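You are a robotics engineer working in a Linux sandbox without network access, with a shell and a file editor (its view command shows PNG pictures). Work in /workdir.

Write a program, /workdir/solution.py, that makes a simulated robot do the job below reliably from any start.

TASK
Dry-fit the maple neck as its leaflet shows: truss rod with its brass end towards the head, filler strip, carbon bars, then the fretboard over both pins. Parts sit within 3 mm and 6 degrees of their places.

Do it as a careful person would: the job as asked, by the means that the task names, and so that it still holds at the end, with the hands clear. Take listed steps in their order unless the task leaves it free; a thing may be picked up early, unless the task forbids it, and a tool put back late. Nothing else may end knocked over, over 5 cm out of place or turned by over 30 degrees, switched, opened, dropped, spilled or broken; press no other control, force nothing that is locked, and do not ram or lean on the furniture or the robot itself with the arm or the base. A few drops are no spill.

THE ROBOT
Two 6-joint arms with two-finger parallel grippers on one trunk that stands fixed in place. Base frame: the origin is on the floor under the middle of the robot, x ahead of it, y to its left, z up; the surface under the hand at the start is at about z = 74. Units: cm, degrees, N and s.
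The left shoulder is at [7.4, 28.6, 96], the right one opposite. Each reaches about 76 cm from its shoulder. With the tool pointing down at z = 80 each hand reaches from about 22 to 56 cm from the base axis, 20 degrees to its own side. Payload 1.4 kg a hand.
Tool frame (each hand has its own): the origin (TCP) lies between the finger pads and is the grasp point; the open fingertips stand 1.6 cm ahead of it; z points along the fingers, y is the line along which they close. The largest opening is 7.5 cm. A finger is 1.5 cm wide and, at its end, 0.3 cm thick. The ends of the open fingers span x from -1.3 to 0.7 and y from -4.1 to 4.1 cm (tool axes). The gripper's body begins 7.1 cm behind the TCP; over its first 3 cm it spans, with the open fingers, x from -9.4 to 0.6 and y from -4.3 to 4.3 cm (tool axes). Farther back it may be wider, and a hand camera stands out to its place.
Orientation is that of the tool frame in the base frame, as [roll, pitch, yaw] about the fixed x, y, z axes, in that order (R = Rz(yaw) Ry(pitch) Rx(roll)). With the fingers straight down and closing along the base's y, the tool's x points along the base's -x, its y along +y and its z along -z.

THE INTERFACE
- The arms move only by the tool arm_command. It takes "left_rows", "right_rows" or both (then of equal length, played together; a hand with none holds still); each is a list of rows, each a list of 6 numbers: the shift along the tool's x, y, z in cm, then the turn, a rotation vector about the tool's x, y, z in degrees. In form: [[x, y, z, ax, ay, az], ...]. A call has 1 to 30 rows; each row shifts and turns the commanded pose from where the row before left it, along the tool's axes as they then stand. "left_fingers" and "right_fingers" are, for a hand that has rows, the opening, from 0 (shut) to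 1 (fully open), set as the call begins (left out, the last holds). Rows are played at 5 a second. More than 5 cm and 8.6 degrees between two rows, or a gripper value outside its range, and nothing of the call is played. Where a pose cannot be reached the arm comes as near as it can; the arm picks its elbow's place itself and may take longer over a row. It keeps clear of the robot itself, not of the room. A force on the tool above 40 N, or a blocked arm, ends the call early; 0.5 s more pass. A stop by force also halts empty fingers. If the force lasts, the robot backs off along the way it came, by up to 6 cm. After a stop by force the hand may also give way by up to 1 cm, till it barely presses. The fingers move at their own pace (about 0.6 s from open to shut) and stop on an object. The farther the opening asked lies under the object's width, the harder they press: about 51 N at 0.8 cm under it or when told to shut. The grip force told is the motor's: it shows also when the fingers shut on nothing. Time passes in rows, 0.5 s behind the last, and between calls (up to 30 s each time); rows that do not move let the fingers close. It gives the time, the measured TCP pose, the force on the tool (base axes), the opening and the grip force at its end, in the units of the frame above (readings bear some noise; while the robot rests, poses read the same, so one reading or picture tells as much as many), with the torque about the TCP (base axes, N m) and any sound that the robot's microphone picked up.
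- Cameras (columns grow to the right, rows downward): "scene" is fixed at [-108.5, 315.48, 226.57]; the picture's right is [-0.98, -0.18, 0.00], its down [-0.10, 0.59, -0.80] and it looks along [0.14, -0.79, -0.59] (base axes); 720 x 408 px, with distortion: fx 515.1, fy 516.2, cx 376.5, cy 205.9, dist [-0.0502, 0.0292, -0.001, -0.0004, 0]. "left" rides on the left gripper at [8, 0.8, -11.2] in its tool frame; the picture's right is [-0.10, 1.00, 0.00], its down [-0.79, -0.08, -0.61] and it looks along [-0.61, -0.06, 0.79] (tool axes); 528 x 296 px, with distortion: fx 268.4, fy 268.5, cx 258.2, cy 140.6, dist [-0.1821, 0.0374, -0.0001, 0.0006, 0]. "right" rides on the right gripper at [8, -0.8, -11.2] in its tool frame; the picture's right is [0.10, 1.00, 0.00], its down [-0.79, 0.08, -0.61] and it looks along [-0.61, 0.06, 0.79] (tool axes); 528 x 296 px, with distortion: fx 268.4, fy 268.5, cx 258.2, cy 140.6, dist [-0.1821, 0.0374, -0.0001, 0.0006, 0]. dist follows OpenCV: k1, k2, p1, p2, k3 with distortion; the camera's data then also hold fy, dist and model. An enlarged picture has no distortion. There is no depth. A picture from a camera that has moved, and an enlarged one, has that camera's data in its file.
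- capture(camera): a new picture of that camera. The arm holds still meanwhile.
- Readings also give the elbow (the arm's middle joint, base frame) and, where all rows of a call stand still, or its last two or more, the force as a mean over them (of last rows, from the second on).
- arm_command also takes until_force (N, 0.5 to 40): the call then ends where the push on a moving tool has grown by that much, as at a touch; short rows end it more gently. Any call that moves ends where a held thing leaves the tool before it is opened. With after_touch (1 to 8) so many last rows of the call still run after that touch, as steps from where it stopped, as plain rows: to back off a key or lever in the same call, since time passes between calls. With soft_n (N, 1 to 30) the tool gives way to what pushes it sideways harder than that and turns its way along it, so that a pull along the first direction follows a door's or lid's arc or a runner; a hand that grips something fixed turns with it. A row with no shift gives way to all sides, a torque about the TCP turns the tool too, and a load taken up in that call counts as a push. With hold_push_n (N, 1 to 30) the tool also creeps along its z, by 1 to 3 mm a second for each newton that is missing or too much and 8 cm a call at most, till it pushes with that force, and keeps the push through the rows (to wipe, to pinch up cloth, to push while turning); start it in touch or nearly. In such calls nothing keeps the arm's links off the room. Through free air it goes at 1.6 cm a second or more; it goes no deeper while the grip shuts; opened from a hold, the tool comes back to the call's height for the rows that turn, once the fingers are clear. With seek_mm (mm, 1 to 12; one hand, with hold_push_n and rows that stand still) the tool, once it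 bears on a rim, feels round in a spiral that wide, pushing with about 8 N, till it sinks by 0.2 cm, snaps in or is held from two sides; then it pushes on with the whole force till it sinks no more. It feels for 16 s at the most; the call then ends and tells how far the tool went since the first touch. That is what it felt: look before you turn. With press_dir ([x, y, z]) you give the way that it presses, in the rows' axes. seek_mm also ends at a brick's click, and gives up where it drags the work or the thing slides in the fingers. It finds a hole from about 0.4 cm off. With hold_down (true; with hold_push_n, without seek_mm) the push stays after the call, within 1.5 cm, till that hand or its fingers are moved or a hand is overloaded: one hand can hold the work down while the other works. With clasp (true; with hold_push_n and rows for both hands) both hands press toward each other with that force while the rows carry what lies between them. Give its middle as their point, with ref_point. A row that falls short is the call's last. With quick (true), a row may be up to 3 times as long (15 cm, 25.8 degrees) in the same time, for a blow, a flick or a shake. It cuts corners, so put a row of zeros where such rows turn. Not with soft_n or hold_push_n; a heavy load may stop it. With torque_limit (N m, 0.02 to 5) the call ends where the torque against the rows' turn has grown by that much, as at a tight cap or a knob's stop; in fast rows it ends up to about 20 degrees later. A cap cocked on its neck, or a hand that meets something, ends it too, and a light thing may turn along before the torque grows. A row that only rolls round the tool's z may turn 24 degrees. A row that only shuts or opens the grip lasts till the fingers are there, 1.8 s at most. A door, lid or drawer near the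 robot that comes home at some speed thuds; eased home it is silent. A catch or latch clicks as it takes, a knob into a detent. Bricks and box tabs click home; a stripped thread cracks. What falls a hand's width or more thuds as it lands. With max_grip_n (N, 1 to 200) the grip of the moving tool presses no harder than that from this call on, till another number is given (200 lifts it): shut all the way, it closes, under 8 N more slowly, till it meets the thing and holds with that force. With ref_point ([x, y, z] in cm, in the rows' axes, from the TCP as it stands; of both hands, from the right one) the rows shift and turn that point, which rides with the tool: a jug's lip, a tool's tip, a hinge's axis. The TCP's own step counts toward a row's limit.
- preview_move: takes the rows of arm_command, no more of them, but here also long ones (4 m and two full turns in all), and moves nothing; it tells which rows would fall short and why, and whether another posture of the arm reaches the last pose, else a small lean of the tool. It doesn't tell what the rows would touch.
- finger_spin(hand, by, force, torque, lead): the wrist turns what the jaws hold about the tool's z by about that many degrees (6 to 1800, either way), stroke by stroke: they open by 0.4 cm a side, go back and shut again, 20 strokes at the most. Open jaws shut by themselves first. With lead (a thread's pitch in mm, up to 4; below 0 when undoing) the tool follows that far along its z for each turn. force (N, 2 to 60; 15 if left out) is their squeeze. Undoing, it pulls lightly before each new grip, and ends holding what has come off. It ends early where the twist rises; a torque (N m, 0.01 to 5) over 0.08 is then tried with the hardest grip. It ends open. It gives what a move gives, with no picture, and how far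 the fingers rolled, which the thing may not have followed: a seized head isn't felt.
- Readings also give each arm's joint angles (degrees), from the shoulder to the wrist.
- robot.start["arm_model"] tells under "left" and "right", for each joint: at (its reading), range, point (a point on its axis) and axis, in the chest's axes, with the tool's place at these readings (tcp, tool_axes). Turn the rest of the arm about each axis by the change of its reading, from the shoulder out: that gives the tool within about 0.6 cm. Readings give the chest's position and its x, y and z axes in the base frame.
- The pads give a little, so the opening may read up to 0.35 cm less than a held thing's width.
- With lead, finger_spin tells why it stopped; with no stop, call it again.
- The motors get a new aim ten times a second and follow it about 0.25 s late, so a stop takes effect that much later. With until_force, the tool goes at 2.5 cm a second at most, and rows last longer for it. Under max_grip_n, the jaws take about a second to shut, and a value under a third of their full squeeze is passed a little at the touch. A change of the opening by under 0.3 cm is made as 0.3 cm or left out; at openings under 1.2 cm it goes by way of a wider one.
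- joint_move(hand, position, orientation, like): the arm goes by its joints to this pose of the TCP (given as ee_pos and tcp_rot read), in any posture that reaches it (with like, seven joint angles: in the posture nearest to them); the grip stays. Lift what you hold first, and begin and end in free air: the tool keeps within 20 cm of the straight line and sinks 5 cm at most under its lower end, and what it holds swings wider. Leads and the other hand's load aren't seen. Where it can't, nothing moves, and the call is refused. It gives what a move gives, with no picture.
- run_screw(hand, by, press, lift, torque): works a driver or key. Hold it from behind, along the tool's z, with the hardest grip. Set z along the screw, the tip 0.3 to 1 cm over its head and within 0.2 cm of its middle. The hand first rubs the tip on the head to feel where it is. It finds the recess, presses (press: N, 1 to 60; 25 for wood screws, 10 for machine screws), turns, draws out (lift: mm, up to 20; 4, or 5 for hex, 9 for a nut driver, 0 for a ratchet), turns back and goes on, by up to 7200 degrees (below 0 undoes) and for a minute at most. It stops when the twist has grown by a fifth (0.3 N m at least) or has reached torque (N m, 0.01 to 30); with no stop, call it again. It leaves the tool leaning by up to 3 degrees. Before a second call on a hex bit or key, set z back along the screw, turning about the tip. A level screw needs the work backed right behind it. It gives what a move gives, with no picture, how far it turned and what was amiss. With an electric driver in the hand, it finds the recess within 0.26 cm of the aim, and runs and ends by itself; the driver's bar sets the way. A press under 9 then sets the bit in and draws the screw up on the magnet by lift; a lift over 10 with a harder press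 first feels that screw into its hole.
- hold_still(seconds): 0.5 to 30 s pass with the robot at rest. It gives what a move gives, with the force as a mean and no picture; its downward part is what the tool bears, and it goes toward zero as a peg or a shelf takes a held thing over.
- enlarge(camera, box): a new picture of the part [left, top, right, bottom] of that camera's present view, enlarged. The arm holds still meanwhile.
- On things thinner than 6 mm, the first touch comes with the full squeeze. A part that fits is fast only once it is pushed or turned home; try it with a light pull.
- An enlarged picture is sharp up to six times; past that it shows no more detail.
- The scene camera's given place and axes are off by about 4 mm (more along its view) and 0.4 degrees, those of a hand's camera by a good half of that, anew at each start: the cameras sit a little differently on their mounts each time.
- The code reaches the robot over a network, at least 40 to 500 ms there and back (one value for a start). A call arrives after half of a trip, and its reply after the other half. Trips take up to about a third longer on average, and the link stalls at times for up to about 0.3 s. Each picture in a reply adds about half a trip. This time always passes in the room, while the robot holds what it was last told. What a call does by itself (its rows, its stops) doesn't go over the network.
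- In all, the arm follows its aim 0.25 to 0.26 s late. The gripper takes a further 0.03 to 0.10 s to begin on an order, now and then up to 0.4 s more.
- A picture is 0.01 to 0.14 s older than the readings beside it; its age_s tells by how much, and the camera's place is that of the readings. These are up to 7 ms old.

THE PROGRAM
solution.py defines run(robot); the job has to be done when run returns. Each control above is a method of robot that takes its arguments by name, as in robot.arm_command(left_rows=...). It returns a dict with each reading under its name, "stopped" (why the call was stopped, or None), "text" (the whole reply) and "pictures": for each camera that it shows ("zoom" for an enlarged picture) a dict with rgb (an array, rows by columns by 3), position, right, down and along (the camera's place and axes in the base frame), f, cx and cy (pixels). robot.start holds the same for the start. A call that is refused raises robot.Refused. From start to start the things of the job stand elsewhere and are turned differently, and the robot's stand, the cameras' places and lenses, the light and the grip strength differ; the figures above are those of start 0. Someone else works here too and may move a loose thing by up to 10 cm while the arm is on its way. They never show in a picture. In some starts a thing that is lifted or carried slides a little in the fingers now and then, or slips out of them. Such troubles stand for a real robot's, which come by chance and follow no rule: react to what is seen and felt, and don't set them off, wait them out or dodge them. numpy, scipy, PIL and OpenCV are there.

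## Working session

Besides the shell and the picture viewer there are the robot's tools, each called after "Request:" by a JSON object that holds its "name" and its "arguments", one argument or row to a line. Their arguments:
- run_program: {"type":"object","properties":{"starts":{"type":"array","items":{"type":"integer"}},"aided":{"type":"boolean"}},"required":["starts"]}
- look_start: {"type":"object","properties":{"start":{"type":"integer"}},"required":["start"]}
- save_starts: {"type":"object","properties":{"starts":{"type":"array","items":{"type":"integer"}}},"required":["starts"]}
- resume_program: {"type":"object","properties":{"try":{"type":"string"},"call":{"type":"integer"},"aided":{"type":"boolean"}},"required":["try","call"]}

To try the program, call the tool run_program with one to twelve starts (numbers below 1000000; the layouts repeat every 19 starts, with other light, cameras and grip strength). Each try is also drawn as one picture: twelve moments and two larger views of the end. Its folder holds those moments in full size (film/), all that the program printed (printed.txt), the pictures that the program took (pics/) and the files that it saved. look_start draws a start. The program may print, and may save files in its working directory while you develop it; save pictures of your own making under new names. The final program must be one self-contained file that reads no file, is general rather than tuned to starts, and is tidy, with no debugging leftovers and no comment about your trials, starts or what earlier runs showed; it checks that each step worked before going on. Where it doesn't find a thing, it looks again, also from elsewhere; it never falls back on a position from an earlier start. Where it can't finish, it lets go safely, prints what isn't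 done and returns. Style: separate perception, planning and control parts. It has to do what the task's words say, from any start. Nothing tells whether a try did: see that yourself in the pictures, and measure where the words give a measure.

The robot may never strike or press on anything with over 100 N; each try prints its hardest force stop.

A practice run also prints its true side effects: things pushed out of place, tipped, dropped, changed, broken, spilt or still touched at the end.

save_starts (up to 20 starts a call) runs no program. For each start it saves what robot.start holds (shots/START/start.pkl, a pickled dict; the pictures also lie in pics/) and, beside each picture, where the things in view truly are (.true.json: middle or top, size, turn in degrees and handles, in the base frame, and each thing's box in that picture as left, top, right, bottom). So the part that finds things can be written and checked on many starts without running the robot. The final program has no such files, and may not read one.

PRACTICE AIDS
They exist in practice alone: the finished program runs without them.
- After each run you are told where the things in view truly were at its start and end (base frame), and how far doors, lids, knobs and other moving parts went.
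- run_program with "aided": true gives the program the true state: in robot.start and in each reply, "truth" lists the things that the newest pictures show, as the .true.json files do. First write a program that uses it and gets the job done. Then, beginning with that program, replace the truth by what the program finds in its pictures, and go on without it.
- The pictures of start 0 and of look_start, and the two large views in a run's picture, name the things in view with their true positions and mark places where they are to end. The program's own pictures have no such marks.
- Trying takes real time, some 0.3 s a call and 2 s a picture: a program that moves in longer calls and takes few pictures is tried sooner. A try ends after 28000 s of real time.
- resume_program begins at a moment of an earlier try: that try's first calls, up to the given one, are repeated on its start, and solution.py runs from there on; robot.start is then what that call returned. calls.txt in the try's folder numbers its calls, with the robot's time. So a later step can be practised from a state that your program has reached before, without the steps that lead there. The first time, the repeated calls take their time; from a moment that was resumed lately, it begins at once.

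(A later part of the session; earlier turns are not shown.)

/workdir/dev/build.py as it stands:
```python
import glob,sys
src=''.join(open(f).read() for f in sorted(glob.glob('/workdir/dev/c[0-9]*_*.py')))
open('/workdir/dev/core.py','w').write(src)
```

```bash
cd /workdir && cat dev/c7_control.py dev/c8_survey.py dev/c9_job.py
```

```text
# ======================================================================================
# Control: moving the arms and taking pictures
# ======================================================================================

class Trouble(Exception):
    """A step did not work."""


def other(hand):
    return HANDS[hand == "left"]


class Driver:
    LAG = rad([0.28, 0.72, 0.42, 0.45, 0.55, 0.5])  # how far friction keeps each joint behind its command

    def __init__(self, robot, belief, planner):
        self.robot, self.belief, self.planner = robot, belief, planner
        self.command = {hand: belief.arms[hand].joints for hand in HANDS}
        self.droop = {hand: np.zeros(6) for hand in HANDS}

    # ---- rows

    def play(self, hand, commands, **options):
        """Sends one row for each of these commanded postures."""
        chain = self.belief.arms[hand].chain
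        for first in range(0, len(commands), 30):
            part = [self.command[hand], *commands[first:first + 30]]
            poses = [chain.forward(joints) for joints in part]
            steps = [inverse(a) @ b for a, b in zip(poses, poses[1:])]
            rows = [[*step[:3, 3].tolist(), *np.degrees(turn_of(step)).tolist()] for step in steps]
            reply = self.robot.arm_command(**{hand + "_rows": rows}, **options)
            self.belief.read(reply)
            self.command[hand] = part[-1]
            if reply["stopped"]:
                self.command[hand] = self.belief.arms[hand].joints
                raise Trouble(f"the {hand} arm was stopped: {reply['stopped']}")

    def follow(self, hand, postures, speed, opening=None):
        """Goes through the postures at about this speed (cm/s), leading each joint by its lag."""
        arm = self.belief.arms[hand]
        commands, here, command = [], arm.joints, self.command[hand]
        for goal in postures:
            way = goal - here
            lag = np.where(np.abs(way) > rad(0.06), self.droop[hand] + self.LAG * np.sign(way), command - here)
            ends = [arm.chain.forward(joints) for joints in np.linspace(here, goal, 5)]
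            length = sum(max(np.linalg.norm(b[:3, 3] - a[:3, 3]), 30 * np.linalg.norm(turn_of(inverse(a) @ b)))
                         for a, b in zip(ends, ends[1:]))
            count = 2 + int(5 * length / speed)
            shares = (1 - np.cos(np.pi * np.arange(1, count + 1) / count)) / 2
            commands += [command + share * (goal + lag - command) for share in shares]
            here, command = goal, goal + lag
        options = {} if opening is None else {hand + "_fingers": opening / FULL_GAP}
        self.play(hand, commands + [command], **options)
        return np.abs(way) > rad(1.0), here

    def fingers(self, hand, opening):
        self.play(hand, [self.command[hand]] * 3, **{hand + "_fingers": opening / FULL_GAP})

    # ---- moves

    def travel(self, hand, joints, opening=None):
        """A move through free air; the other arm first gets out of the way if it has to."""
        way = self.planner.swept(hand, [joints])
        if clearance(way, self.planner.balls(other(hand))) < 1:
            self.park(other(hand))
        moved, goal = self.follow(hand, [joints], 13, opening)
        self.droop[hand] += 0.25 * moved * np.clip(goal - self.belief.arms[hand].joints, -0.01, 0.01)

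    def park(self, hand):
        side = 1 if hand == "left" else -1
        self.follow(hand, [self.planner.posture(hand, frame((27, 28 * side, 97), pointing_down(0)))], 13)

    def postures(self, hand, tools):
        postures = [self.belief.arms[hand].joints]
        for tool in tools:
            postures.append(self.planner.posture(hand, tool, postures[-1]))
            if postures[-1] is None:
                raise Trouble(f"the {hand} arm cannot reach far enough")
        return postures[1:]

    def move(self, hand, *tools, speed=4, opening=None):
        """Short moves of the tool to these true poses."""
        self.follow(hand, self.postures(hand, tools), speed, opening)

    # ---- pictures

    def capture(self, hand):
        return self.belief.take(hand, self.robot.capture(camera=hand)["pictures"][hand])

    def enlarge(self, hand, points):
        """A picture of the part of the view that holds these points; None if none of them is in view."""
        whole = self.belief.arms[hand].lens
        pixels = whole.project(apply(inverse(self.belief.camera(hand)), points))
        pixels = pixels[whole.contains(pixels)]
        if not len(pixels):
            return None
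        low, high = pixels.min(axis=0), pixels.max(axis=0)
        size = whole.size * np.clip(((high - low + 12) / whole.size).max(), 1 / 5, 0.9)
        corner = np.clip((low + high - size) / 2, 0, whole.size - size)
        reply = self.robot.enlarge(camera=hand, box=[int(value) for value in (*corner, *(corner + size))])
        return self.belief.take(hand, reply["pictures"]["zoom"])


# ======================================================================================
# Looking round: where the neck and the parts are
# ======================================================================================

class Scout:
    def __init__(self, belief, planner, driver, neck):
        self.belief, self.planner, self.driver, self.neck = belief, planner, driver, neck

    def look(self, hand, bodies=(), at=None):
        """Takes a picture, enlarged round the points at if given, and fits the neck and these bodies in it."""
        picture = self.driver.capture(hand) if at is None else self.driver.enlarge(hand, at)
        if picture is None:
            return dict.fromkeys([self.neck, *bodies])
        return {body: self.belief.observe(hand, body, 0.7 if body is self.neck else 0.6) for body in (self.neck, *bodies)}

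    def find_neck(self):
        """Finds the neck in a picture from high up, and with it the first measure of each arm's errors."""
        tips = {hand: [self.belief.match(hand, self.belief.arms[hand].tips)] for hand in HANDS}
        for lean, facing in ((22, 0), (22, 35), (22, -35), (8, 0), (35, 0)):
            for hand, side in (("left", 1), ("right", -1)):
                joints = self.planner.posture(hand, frame((31, 15 * side, 101), pointing_down(rad(facing), rad(lean))))
                if joints is None:
                    continue
                self.driver.travel(hand, joints, FULL_GAP)
                for enlarged in (True, False):
                    if enlarged:
                        self.driver.enlarge(hand, apply(self.belief.tool(hand), self.belief.arms[hand].tips.shape.points))
                    else:
                        self.driver.capture(hand)
                    tips[hand].append(self.belief.match(hand, self.belief.arms[hand].tips))
            if self.spot_neck():
                break
        else:
            raise Trouble("the neck was not found")
        for hand in HANDS:
            best = max(filter(None, tips[hand]), key=lambda samples: samples.weights.sum())
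            self.belief.absorb(hand, self.belief.arms[hand].tips, best)

    def spot_neck(self):
        guesses = []
        for hand in HANDS:
            view = TopView(TABLE_Z + NECK_HEIGHT)
            view.add(self.belief.arms[hand].picture, self.belief.camera(hand), self.belief.hider(hand))
            for pose in candidates(view, "neck"):
                for turned, along in itertools.product((pose, reversed_pose(pose)), np.arange(-12, 13, 3)):
                    guess = turned @ frame(along * X_AXIS)
                    seen = inverse(self.belief.camera(hand)) @ guess
                    doubt = np.diag(np.r_[1.2, 0.15, 1.2, rad([3, 3, 1])] ** 2)
                    fit, samples = fit_shape(self.belief.arms[hand].picture, self.neck.shape, seen, doubt,
                                             self.belief.hider(hand))
                    if samples is not None and samples.quality > 0.8:
                        score = np.sqrt(samples.share) @ (np.minimum(1, 2.5 * samples.weights) - 0.6)
                        guesses.append((score, hand, guess, samples))
        if not guesses:
            return False
        _, hand, guess, samples = max(guesses, key=lambda item: item[0])
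        self.belief.put(self.neck, guess, (5, 3, 0.03, 0.02, 0.02, 6))
        self.belief.absorb(hand, self.neck, samples)
        return self.belief.observe(other(hand), self.neck, 0.8) is not False

    def survey(self, outward, turn=0.0):
        """A view from above of the table this far outward of the neck, from two places."""
        view, neck = TopView(TABLE_Z + REST_HEIGHT + 0.6), self.belief.pose(self.neck)
        sign = self.planner.outward()
        targets = sorted(apply(neck, [(x, sign * outward, -1.5) for x in (-8, 14)]), key=lambda point: -point[1])
        for first, target in zip(HANDS, targets):
            for hand in (first, other(first)):
                joints = self.planner.viewpoint(hand, target, [heading(neck) - sign * np.pi / 2 + turn],
                                                self.planner.balls(other(hand)), 34, 66)
                if joints is not None:
                    self.driver.travel(hand, joints, FULL_GAP)
                    self.look(hand)
                    view.add(self.belief.arms[hand].picture, self.belief.camera(hand), self.belief.hider(hand))
                    break
        return view

    def identify(self, view, part):
        """Takes the first candidate in the view that is no other part and that the last pictures bear out."""
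        neck = self.belief.pose(self.neck)
        taken = [self.belief.pose(body) for body in self.belief.bodies if body is not part and body.anchor is not None]
        for pose in candidates(view, part.kind):
            if any(overlap(pose, pose_taken, part.length) for pose_taken in taken):
                continue
            if part.kind in ("bar", "filler") and pose[:3, 0] @ neck[:3, 0] < 0:
                pose = reversed_pose(pose)
            pose[2, 3] = TABLE_Z + REST_HEIGHT + part.height
            self.belief.put(part, pose, (0.6, 0.3, 0.03, 0.5, 0.05, 1.0))
            verdicts = [self.belief.observe(hand, part, 0.6) for hand in HANDS]
            if any(verdicts):
                return True
        part.anchor = None
        return False

    def find(self, part, company=()):
        """Looks for the part, and for the others that should lie near it, from several places if need be."""
        usual = 11 if part.kind == "board" else -16
        for outward, turn in ((usual, 0), (usual + 6, 25), (usual - 6, -25), (0, 0)):
            view = self.survey(outward, rad(turn))
            found = [body for body in (part, *company) if self.identify(view, body)]
            if part in found:
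                return
        raise Trouble(f"the {part.name} was not found")


# ======================================================================================
# The job
# ======================================================================================

class Fitter:
    def __init__(self, robot):
        self.neck = Body("neck", neck_shape())
        self.rod = Body("truss rod", rod_shape(), (43.3, 0.6, 1.0), "rod")
        self.filler = Body("filler strip", strip_shape(40.6, 0.6, 0.6), (40.6, 0.6, 0.6), "filler")
        self.bars = [Body(f"{nth} carbon bar", strip_shape(37, 0.5, 1.0), (37, 0.5, 1.0), "bar") for nth in ("first", "second")]
        self.board = Body("fretboard", board_shape(), (NECK_LENGTH, 5.25, 0.6), "board")
        self.strips = [self.rod, self.filler, *self.bars]
        self.belief = Belief(robot.start, [self.neck, *self.strips, self.board])
        self.planner = Planner(self.belief, self.neck)
        self.driver = Driver(robot, self.belief, self.planner)
        self.scout = Scout(self.belief, self.planner, self.driver, self.neck)

    def near_end(self, hand, pose, part):
        """The sign of the part's x at the end that this hand can watch best."""
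        shoulder = self.belief.arms[hand].chain.points[0]
        return np.sign(apply(inverse(pose), shoulder + 20 * X_AXIS)[0])

    def post_watcher(self, hand, part, pose, postures):
        """Puts the other hand where it sees one end of the part at this pose, out of this hand's way."""
        watcher = other(hand)
        end = self.near_end(watcher, pose, part)
        avoid = np.concatenate([self.planner.balls(hand, joints) for joints in postures])
        outward = heading(pose) + (end < 0) * np.pi
        joints = self.planner.viewpoint(watcher, apply(pose, end * (part.length / 2 - 4) * X_AXIS),
                                        [outward + rad(70), outward - rad(70)], avoid)
        if joints is None:
            raise Trouble("there is no place to watch from")
        self.driver.travel(watcher, joints, FULL_GAP)
        return end

    def watch(self, hand, part, end, span):
        points = [(end * (part.length / 2 - x), y, 0) for x in (-1.5, span) for y in (-3, 3)]
        points = np.concatenate([np.linspace(a, b, 8) for a, b in zip(points[:2], points[2:])])
        return self.scout.look(other(hand), [part], apply(self.belief.pose(part), points))[part]

    def peek(self, hand, part):
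        tool, pose = self.belief.tool(hand), self.belief.pose(part)
        toward_camera = np.sign(tool[:3, 0] @ pose[:3, 0])
        points = [(toward_camera * x, y, 0) for x in (0, 2, 4, 5.5) for y in (-3.6, 3.6)]
        return self.scout.look(hand, [part], apply(pose, points))[part]

    def pick(self, part, hand, grip):
        belief, driver = self.belief, self.driver

        def target(height):
            return raised(belief.pose(part) @ grip, height)

        def miss():
            return apply(inverse(belief.pose(part)), apply(belief.tool(hand), TIP_Z * Z_AXIS)) - apply(grip, TIP_Z * Z_AXIS)

        over = self.planner.posture(hand, target(6))
        end = self.post_watcher(hand, part, belief.pose(part), [over, self.planner.posture(hand, target(0), over)])
        driver.travel(hand, over, FULL_GAP)
        belief.loosen(part, (0.3, 0.1, 0.02, 0.3, 0.03, 0.3))
        say('see', self.scout.look(other(hand), [part])[part], self.watch(hand, part, end, 6), self.scout.look(hand, [part])[part])
        driver.move(hand, target(1.5), opening=2.4)
        self.peek(hand, part)
        for attempt in range(5):
            driver.move(hand, target(0), speed=2)
            self.peek(hand, part)
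            say('grasp miss', miss())
            if (np.abs(miss()) < (0.4, 0.15, 0.1)).all():
                break
        driver.fingers(hand, 0)
        say('gap', belief.arms[hand].gap)
        self.take_hold(part, hand)
        self.peek(hand, part)
        driver.move(hand, raised(belief.tool(hand), 6))
        say('see', self.peek(hand, part), self.scout.look(other(hand), [part])[part], self.watch(hand, part, end, 6))
        d = belief.local(part) @ grip
        tell(part.name, 'in hand', (inverse(belief.local(part)) @ inverse(grip))[:3, 3], np.degrees(turn_of(d)))

    def take_hold(self, part, hand):
        """The part now rides with the hand, squared up between the pads."""
        belief = self.belief
        belief.hand_over(part, hand)
        belief.loosen(part, (0.08, 0.3, 0.06, 4, 0.3, 2))
        closing = belief.local(part)[1]  # the tool's y in the part's axes, and the part's offset along it
        side = np.sign(closing[1])
        rates = np.zeros((3, len(belief.state)))
        rates[:, part.slot] = np.eye(6)[[1, 3, 5]]
        belief.learn(rates, side * np.array([-closing[3], closing[2], -closing[0]]), (0.03, rad(1.0), rad(0.3)))

    def slanted(self, part, seat, slide, heel, middle):
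        """The part's pose with its underside at (sideways, up) from the seat's line at its heel end and at its middle."""
        a, b = np.array([seat[0] + slide - part.length / 2, *heel]), np.array([seat[0] + slide, *middle])
        along = unit(b - a)
        across = unit(np.cross(Z_AXIS, along))
        pose = frame(b + seat[1] * Y_AXIS, np.transpose([along, across, np.cross(along, across)]))
        return self.belief.pose(self.neck) @ pose @ frame(part.height * Z_AXIS)

    def standing(self, part, seat):
        """Where the underside lies at the heel end, the middle and the head end, relative to the seat's line."""
        pose = inverse(self.belief.pose(self.neck)) @ self.belief.pose(part)
        return apply(pose, part.axis(3) - part.height * Z_AXIS) - part.axis(3) - (*seat, 0)

    def insert(self, part, hand, seat):
        belief, driver = self.belief, self.driver

        def tool(*where):
            return self.slanted(part, seat, *where) @ inverse(belief.local(part))

        def measure(tag):
            seen = self.peek(hand, part), self.watch(hand, part, end, 14)
            tell(tag, seen, self.standing(part, seat).ravel())

        hover = (0.35, (0, 0.5), (0, 1.2))
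        over = self.planner.posture(hand, raised(tool(*hover), 3))
        end = self.post_watcher(hand, part, self.slanted(part, seat, *hover),
                                [belief.arms[hand].joints, over, self.planner.posture(hand, tool(*hover), over)])
        self.scout.look(other(hand))
        driver.travel(hand, over)
        self.scout.look(hand, [part])
        driver.move(hand, tool(*hover))
        measure('hover')
        driver.move(hand, tool(*hover), speed=2)
        measure('hover')
        driver.move(hand, tool(0.35, (0, -0.35), (0, 0.5)), speed=2)
        belief.loosen(part, (0.05, 0.01, 0.03, 0.3, 0.4, 0.1))
        measure('press')
        driver.move(hand, *[tool(0.35, (y, -0.35), (0, 0.5)) for y in (0.35, -0.35, 0.2, -0.1, 0)], speed=1.5)
        belief.loosen(part, (0.05, 0.01, 0.03, 0.3, 0.4, 0.1))
        measure('swept')
        slide = 0 if part is self.filler else -0.2
        driver.move(hand, tool(slide, (0, -0.4), (0, 0.4)), speed=1.5)
        belief.loosen(part, (0.1, 0.01, 0.03, 0.3, 0.3, 0.1))
        measure('slid')
        tips = apply(inverse(belief.local(part)), [(x, 0, TIP_Z) for x in TIP_X])[:, 2].min()
        deepest = -(part.height + tips) + 0.03
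        steps = zip((0.15, -0.15, 0.12, -0.1, 0.06, 0), np.linspace(0.15, deepest, 6))
        driver.move(hand, *[tool(slide, (0, min(-0.4, z)), (y, z)) for y, z in steps], speed=1.5)
        belief.loosen(part, (0.1, 0.01, 0.08, 0.3, 0.4, 0.1))
        measure('down %.2f' % deepest)
        belief.hand_over(part, None)
        driver.fingers(hand, 2.0)
        part.fitted = True
        driver.move(hand, raised(belief.tool(hand), 6))
        driver.fingers(hand, FULL_GAP)
        self.scout.look(hand)
        self.watch(hand, part, end, 8)
        self.watch(hand, part, -end, 8)

    def fit_strip(self, part, seat):
        if part.anchor is None:
            self.scout.find(part, [strip for strip in self.strips if strip.anchor is None and strip is not part])
        depth = 0.3 if part is self.filler else 0.45
        hand, grip = self.planner.choose_grip([self.belief.pose(part), self.slanted(part, seat, 0, (0, 0), (0, 0))], depth)
        tell(part.name, hand, self.belief.pose(part)[:3, 3], 'grip', grip[:3, 0])
        self.pick(part, hand, grip)
        self.insert(part, hand, seat)
```

```bash
cd /workdir && python3 dev/build.py && cat dev/dbg.py
```

```text
import cv2,numpy as np
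def overlay(pic,samples_list,sc=1.5,text='',mask=None):
    im=cv2.resize(pic.rgb.clip(0,255).astype(np.uint8)[...,::-1],None,fx=sc,fy=sc,interpolation=cv2.INTER_CUBIC)
    if mask is not None:
        m=cv2.resize(mask.astype(np.uint8),im.shape[1::-1],interpolation=0); cs,_=cv2.findContours(m,cv2.RETR_LIST,cv2.CHAIN_APPROX_NONE); cv2.drawContours(im,cs,-1,(255,0,255),1)
    for s in samples_list:
        if s is None: continue
        for u,w in zip(s.pixels,s.weights):
            cv2.circle(im,tuple(np.int32(((u+.5)*sc-.5)*16)),14,(255,255,0) if w>.25 else (0,0,255),-1,cv2.LINE_AA,4)
    im=im[::-1,::-1].copy(); cv2.putText(im,text,(4,14),0,.45,(0,255,255),1); return im
def sheet(ims,cols,out):
    H=max(i.shape[0] for i in ims);W=max(i.shape[1] for i in ims)
    M=np.zeros((H*((len(ims)+cols-1)//cols),W*cols,3),np.uint8)
    for k,i in enumerate(ims): M[k//cols*H:k//cols*H+i.shape[0],k%cols*W:k%cols*W+i.shape[1]]=i
    cv2.imwrite(out,M)
def hidmask(b,hand):
    p=b.arms[hand].picture; u,v=np.meshgrid(np.arange(0,528,2)+.5,np.arange(0,296,2)+.5)
    K=np.array([[p.focal[0],0,p.centre[0]],[0,p.focal[1],p.centre[1]],[0,0,1]])
    xy=cv2.undistortPointsIter(np.stack([u,v],-1).reshape(-1,1,2),K,np.array(p.dist if p.dist is not None else np.zeros(5),float),None,None,(3,30,1e-9)).reshape(-1,2)
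    m=b.hider(hand)(np.c_[xy,np.ones(len(xy))]*60).reshape(u.shape); return m
```

Request:
{"name": "run_program", "arguments": {
  "starts": [0,1,4,5],
  "aided": true
}}

```text
start 0: the program ran to its end; ended at 32 s after 12 calls; force stops 0; side effects: none; picture: runs/009_start0/film.png
truly, at the start (base frame, cm): truss rod middle [30.7, -10.5, 75.7], turned -96.0 degrees; mahogany filler strip middle [24.7, -9.8, 75.5], turned -96.0 degrees; carbon bar middle [27.7, -10.3, 75.7], turned -96.0 degrees; carbon bar middle [33.6, -11.7, 75.7], turned -96.0 degrees; slotted fretboard middle [56.1, 0.8, 75.5], turned -87.0 degrees; strip rest middle [29.2, -10.0, 74.7], turned -96.0 degrees; tuner bushing middle [26.5, 35.5, 75.6], turned -5.0 degrees; fretboard rest middle [56.1, 0.8, 74.6], turned -87.0 degrees; tuner bushing middle [26.5, 38.7, 75.6], turned -22.0 degrees; tuner bushing middle [26.5, 41.9, 75.6], turned -39.0 degrees; bushing block middle [26.5, 43.5, 74.8], turned -90.0 degrees; slotted bone nut middle [31.8, 43.5, 74.5], turned -86.0 degrees
truly, at the end (base frame, cm): truss rod middle [30.7, -10.5, 75.7], turned -96.0 degrees; mahogany filler strip middle [24.7, -9.8, 75.5], turned -96.0 degrees; carbon bar middle [27.7, -10.3, 75.7], turned -96.0 degrees; carbon bar middle [33.6, -11.7, 75.7], turned -96.0 degrees; slotted fretboard middle [56.1, 0.8, 75.5], turned -87.0 degrees; strip rest middle [29.2, -10.0, 74.7], turned -96.0 degrees; tuner bushing middle [26.5, 35.5, 75.6], turned -5.0 degrees; tuner bushing middle [26.5, 38.7, 75.6], turned -22.0 degrees; fretboard rest middle [56.1, 0.8, 74.6], turned -87.0 degrees; tuner bushing middle [26.5, 41.9, 75.6], turned -39.0 degrees; bushing block middle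 [26.5, 43.5, 74.8], turned -90.0 degrees; slotted bone nut middle [31.8, 43.5, 74.5], turned -86.0 degrees; tuner bushing middle [26.5, 45.1, 75.6], turned -56.0 degrees
[ 13.5] truss rod left [31.25 -9.72 76.12] grip [-0.99  0.   -0.14]
[ 31.6] d,*a,**k)
                ~~~~~~^^^^^^^^^^^^^^^^^^^^
  File "/workdir/dev/core.py", line 963, in follow
    self.play(hand, commands + [command], **options)
    ~~~~~~~~~^^^^^^^^^^^^^^^^^^^^^^^^^^^^^^^^^^^^^^^
  File "/workdir/dev/core.py", line 941, in play
    reply = self.robot.arm_command(**{hand + "_rows": rows}, **options)
  File "/workdir/dev/harness.py", line 11, in f
    r=getattr(s.r,n)(**k); s.clock=r.get('clock',s.clock); e=dict(r)
           ~~~~~~~~~~~~^^
Refused: row 3 steps farther than a row can; nothing moved

real 58 sim 31.6 at 00:43:33

start 1: the program ran to its end; ended at 271 s after 168 calls; force stops 0; side effects: none; picture: runs/009_start1/film.png
truly, at the start (base frame, cm): truss rod middle [31.2, -19.8, 75.7], turned -137.0 degrees; mahogany filler strip middle [27.1, -15.4, 75.5], turned -137.0 degrees; carbon bar middle [29.1, -17.7, 75.7], turned -137.0 degrees; carbon bar middle [32.6, -22.6, 75.7], turned -137.0 degrees; slotted fretboard middle [44.4, -41.7, 75.5], turned -135.0 degrees; fretboard rest middle [44.4, -41.7, 74.6], turned -135.0 degrees; strip rest middle [30.4, -18.5, 74.7], turned -137.0 degrees; neck leaflet middle [57.5, -50.6, 87.3], turned -134.0 degrees; tuner bushing middle [50.9, 6.4, 75.6], turned -50.0 degrees; tuner bushing middle [53.2, 8.6, 75.6], turned -67.0 degrees; tuner bushing middle [55.4, 10.9, 75.6], turned -84.0 degrees; bushing block middle [56.6, 12.0, 74.8], turned -135.0 degrees; tuner bushing middle [57.7, 13.2, 75.6], turned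 -101.0 degrees; slotted bone nut middle [60.3, 8.3, 74.5], turned -131.0 degrees; tuner bushing middle [60.0, 15.4, 75.6], turned -118.0 degrees
truly, at the end (base frame, cm): truss rod middle [30.8, -19.6, 75.7], turned -133.0 degrees; mahogany filler strip middle [26.5, -15.4, 75.5], turned -134.0 degrees; carbon bar middle [28.7, -17.5, 75.7], turned -133.0 degrees; carbon bar middle [34.4, -23.6, 74.2], turned -135.0 degrees; slotted fretboard middle [44.4, -41.7, 75.5], turned -135.0 degrees; fretboard rest middle [44.4, -41.7, 74.6], turned -135.0 degrees; strip rest middle [30.0, -18.3, 74.7], turned -134.0 degrees; neck leaflet middle [57.5, -50.6, 87.3], turned -134.0 degrees; bushing block middle [56.6, 12.0, 74.8], turned -135.0 degrees
[ 18.8] truss rod right [ 30.89 -19.3   76.14] grip [ 1.   -0.    0.03]
[ 57.5] truss rod in hand [-2.38 -0.01  1.43] [-0.07  0.88  0.09]
[ 67.5] hover (np.False_, np.False_) [-3.2  -1.61  2.71 -3.26  0.05  3.03 -3.33  1.7   3.35]
[ 71.9] hover (np.True_, np.False_) [-3.09 -1.39  2.54 -3.15  0.12  2.79 -3.2   1.63  3.04]
[ 76.5] press (np.False_, np.False_) [-3.3  -1.23  2.57 -3.35  0.27  2.67 -3.41  1.76  2.76]
[ 85.3] swept (np.False_, np.False_) [-3.37 -1.21  2.1  -3.42  0.35  2.37 -3.48  1.9   2.64]
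[ 90.1] slid (np.False_, np.False_) [-3.44 -1.14  2.14 -3.49  0.3   2.37 -3.54  1.75  2.61]
[ 99.1] down -2.00 (np.False_, np.False_) [-3.83 -1.73  0.21 -3.91  0.07 -0.17 -3.98  1.87 -0.54]
[106.4] filler strip right [ 26.7  -15.13  75.76] grip [ 1.   -0.    0.03]
[137.7] filler strip in hand [-1.52 -0.03  1.17] [-0.07  0.78  0.23]
[151.2] hover (None, None) [-2.12 -0.69 -1.88 -2.16  0.5  -1.42 -2.2   1.68 -0.96]
[155.4] hover (None, None) [-1.98 -0.69 -1.98 -2.02  0.43 -1.47 -2.06  1.56 -0.95]
[159.2] press (None, None) [-2.02 -0.7  -2.   -2.06  0.43 -1.49 -2.1   1.56 -0.98]
[166.4] swept (None, None) [-2.04 -0.88 -2.24 -2.1   0.46 -1.44 -2.16  1.8  -0.64]
[170.6] slid (None, None) [-2.   -0.76 -2.29 -2.05  0.45 -1.44 -2.11  1.65 -0.59]
[177.7] down -1.43 (None, None) [-2.02 -0.88 -2.11 -2.07  0.47 -1.51 -2.12  1.83 -0.91]
[185.0] first carbon bar right [ 32.33 -22.23  76.15] grip [ 1.   -0.    0.03]
[215.7] first carbon bar in hand [-1.82 -0.07 -1.74] [1.68 1.52 0.12]
[225.6] hover (np.True_, np.True_) [-3.18 -5.3   1.26 -3.2  -4.32  1.04 -3.23 -3.33  0.82]
[230.8] hover (np.True_, np.True_) [-3.17 -5.29  1.26 -3.19 -4.32  1.03 -3.22 -3.35  0.8 ]
[236.0] press (np.True_, np.True_) [-3.17 -5.27  1.19 -3.2  -4.31  1.03 -3.22 -3.35  0.88]
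[245.8] swept (np.True_, np.True_) [-2.84 -5.23  0.09 -2.85 -4.56  0.43 -2.87 -3.9   0.77]
[251.7] slid (np.True_, np.True_) [-2.84 -5.23  0.08 -2.86 -4.56  0.43 -2.87 -3.89  0.77]
[261.8] down 1.32 (np.True_, np.True_) [-2.77 -5.36 -1.08 -2.85 -4.55  0.5  -2.94 -3.74  2.08]
real 324 sim 269.0 at 00:47:55

start 4: the program ran to its end; ended at 42 s after 31 calls; force stops 0; side effects: core rod is still touched; picture: runs/009_start4/film.png
truly, at the start (base frame, cm): truss rod middle [39.5, -3.1, 75.7], turned -40.0 degrees; mahogany filler strip middle [35.6, -7.7, 75.5], turned -40.0 degrees; carbon bar middle [37.6, -5.5, 75.7], turned -40.0 degrees; carbon bar middle [42.0, -1.4, 75.7], turned -40.0 degrees; slotted fretboard middle [46.4, 25.9, 75.5], turned -48.0 degrees; strip rest middle [38.2, -4.1, 74.7], turned -40.0 degrees; fretboard rest middle [46.4, 25.9, 74.6], turned -48.0 degrees; neck leaflet middle [61.3, 33.3, 87.3], turned -44.0 degrees
truly, at the end (base frame, cm): truss rod middle [39.2, -2.9, 80.6], turned -40.0 degrees; mahogany filler strip middle [35.6, -7.7, 75.5], turned -40.0 degrees; carbon bar middle [37.6, -5.5, 75.7], turned -40.0 degrees; carbon bar middle [42.0, -1.4, 75.7], turned -40.0 degrees; slotted fretboard middle [46.4, 25.9, 75.5], turned -48.0 degrees; strip rest middle [38.2, -4.1, 74.7], turned -40.0 degrees; fretboard rest middle [46.4, 25.9, 74.6], turned -48.0 degrees; neck leaflet middle [61.3, 33.3, 87.3], turned -44.0 degrees
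[ 15.4] truss rod left [38.22 -3.39 76.13] grip [-1.    0.   -0.05]
[ 41.3] truss rod in hand [0.03 0.02 0.1 ] [ 0.17 -0.13 -0.05]
[ 41.3]    ~~^^^
  File "solution.py", line 5, in job
    f.fit_strip(f.rod,(1.2,0)); f.fit_strip(f.filler,(-0.05,0)); f.fit_strip(f.bars[0],(0,SIDE_CHANNEL_Y))
    ~~~~~~~~~~~^^^^^^^^^^^^^^^
  File "/workdir/dev/core.py", line 1272, in fit_strip
    self.insert(part, hand, seat)
    ~~~~~~~~~~~^^^^^^^^^^^^^^^^^^
  File "/workdir/dev/core.py", line 1231, in insert
    end = self.post_watcher(hand, part, self.slanted(part, seat, *hover),
                            [belief.arms[hand].joints, over, self.planner.posture(hand, tool(*hover), over)])
  File "/workdir/dev/core.py", line 1149, in post_watcher
    raise Trouble("there is no place to watch from")
core.Trouble: there is no place to watch from

real 68 sim 41.3 at 00:43:42

start 5: the program ran to its end; ended at 179 s after 146 calls; force stops 0; side effects: none; picture: runs/009_start5/film.png
truly, at the start (base frame, cm): truss rod middle [40.7, -17.2, 75.7], turned -83.0 degrees; mahogany filler strip middle [34.7, -17.9, 75.5], turned -83.0 degrees; carbon bar middle [37.7, -17.6, 75.7], turned -83.0 degrees; carbon bar middle [43.8, -17.6, 75.7], turned -83.0 degrees; slotted fretboard middle [65.0, -15.0, 75.5], turned -91.0 degrees; strip rest middle [39.2, -17.0, 74.7], turned -83.0 degrees; tuner bushing middle [36.5, 25.5, 75.6], turned -5.0 degrees; tuner bushing middle [36.5, 28.7, 75.6], turned -22.0 degrees; tuner bushing middle [36.5, 31.9, 75.6], turned -39.0 degrees; fretboard rest middle [65.0, -15.0, 74.6], turned -91.0 degrees; bushing block middle [36.5, 33.5, 74.8], turned -90.0 degrees; tuner bushing middle [36.5, 35.1, 75.6], turned -56.0 degrees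; slotted bone nut middle [41.8, 33.5, 74.5], turned -86.0 degrees
truly, at the end (base frame, cm): mahogany filler strip middle [54.0, -9.8, 77.1], turned -90.0 degrees; carbon bar middle [55.4, -9.9, 76.9], turned -90.0 degrees; carbon bar middle [43.5, -17.7, 75.7], turned -84.0 degrees; slotted fretboard middle [65.0, -15.0, 75.5], turned -91.0 degrees; fretboard rest middle [65.0, -15.0, 74.6], turned -91.0 degrees; strip rest middle [38.8, -17.0, 74.7], turned -84.0 degrees; neck leaflet middle [80.8, -14.6, 87.3], turned -90.0 degrees; bushing block middle [36.5, 33.5, 74.8], turned -90.0 degrees
[ 14.8] truss rod right [ 40.97 -17.56  76.13] grip [-0.99  0.    0.12]
[ 42.9] truss rod in hand [0.13 0.02 0.02] [-0.5   0.11 -0.05]
[ 50.8] hover (np.True_, np.True_) [ 0.47 -0.17  0.26  0.45 -0.11  0.98  0.44 -0.05  1.7 ]
[ 52.5] hover (np.True_, np.True_) [ 0.64 -0.04 -0.3   0.62 -0.11  0.62  0.6  -0.17  1.54]
[ 54.3] press (np.True_, np.True_) [ 0.53  0.07 -0.36  0.51 -0.02  0.52  0.49 -0.11  1.39]
[ 59.1] swept (np.True_, np.True_) [ 0.47  0.02 -1.12  0.45 -0.07 -0.16  0.43 -0.16  0.81]
[ 61.3] slid (np.True_, np.True_) [-0.11  0.02 -0.61 -0.13  0.03  0.27 -0.15  0.03  1.15]
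[ 66.0] down -0.60 (np.True_, np.True_) [-0.14  0.07 -0.71 -0.14  0.05 -0.59 -0.14  0.03 -0.48]
[ 72.2] filler strip right [ 35.31 -18.25  75.74] grip [-0.98  0.    0.21]
[ 88.7] filler strip in hand [ 0.02 -0.01 -0.06] [-0.35 -0.1   0.02]
[ 97.5] hover (np.True_, np.True_) [0.17 0.16 0.74 0.16 0.12 1.38 0.15 0.09 2.03]
[ 99.3] hover (np.True_, np.True_) [0.3  0.09 0.66 0.29 0.1  1.3  0.28 0.12 1.95]
[101.5] press (np.True_, np.True_) [-0.05  0.25 -0.   -0.06  0.2   0.71 -0.07  0.15  1.42]
[106.5] swept (np.True_, np.True_) [0.08 0.26 0.33 0.08 0.25 0.8  0.07 0.25 1.26]
[108.5] slid (np.True_, np.True_) [ 0.25  0.32 -0.01  0.24  0.12  0.54  0.23 -0.07  1.09]
[113.1] down -0.14 (np.True_, np.True_) [-0.17  0.2  -0.05 -0.17  0.18  0.02 -0.17  0.15  0.09]
[119.8] first carbon bar right [ 38.32 -17.82  76.16] grip [-0.98  0.    0.21]
[140.5] first carbon bar in hand [0.12 0.04 0.02] [-0.51  0.02  0.  ]
[155.9] hover (np.True_, np.True_) [0.54 0.4  1.2  0.53 0.34 1.86 0.51 0.29 2.51]
[158.2] hover (np.True_, np.True_) [0.45 0.37 1.01 0.44 0.27 1.59 0.43 0.17 2.17]
[160.4] press (np.True_, np.True_) [ 0.33  0.23 -0.01  0.31  0.13  0.8   0.3   0.03  1.61]
[165.2] swept (np.True_, np.True_) [ 0.3   0.07 -0.58  0.28  0.06  0.19  0.27  0.04  0.96]
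[167.2] slid (np.True_, np.True_) [-0.08  0.03 -0.46 -0.1  -0.02  0.32 -0.12 -0.07  1.1 ]
[172.0] down -0.58 (np.True_, np.True_) [-0.1   0.11 -0.4  -0.1   0.06 -0.37 -0.1   0.01 -0.34]
real 264 sim 178.3 at 00:46:58
```

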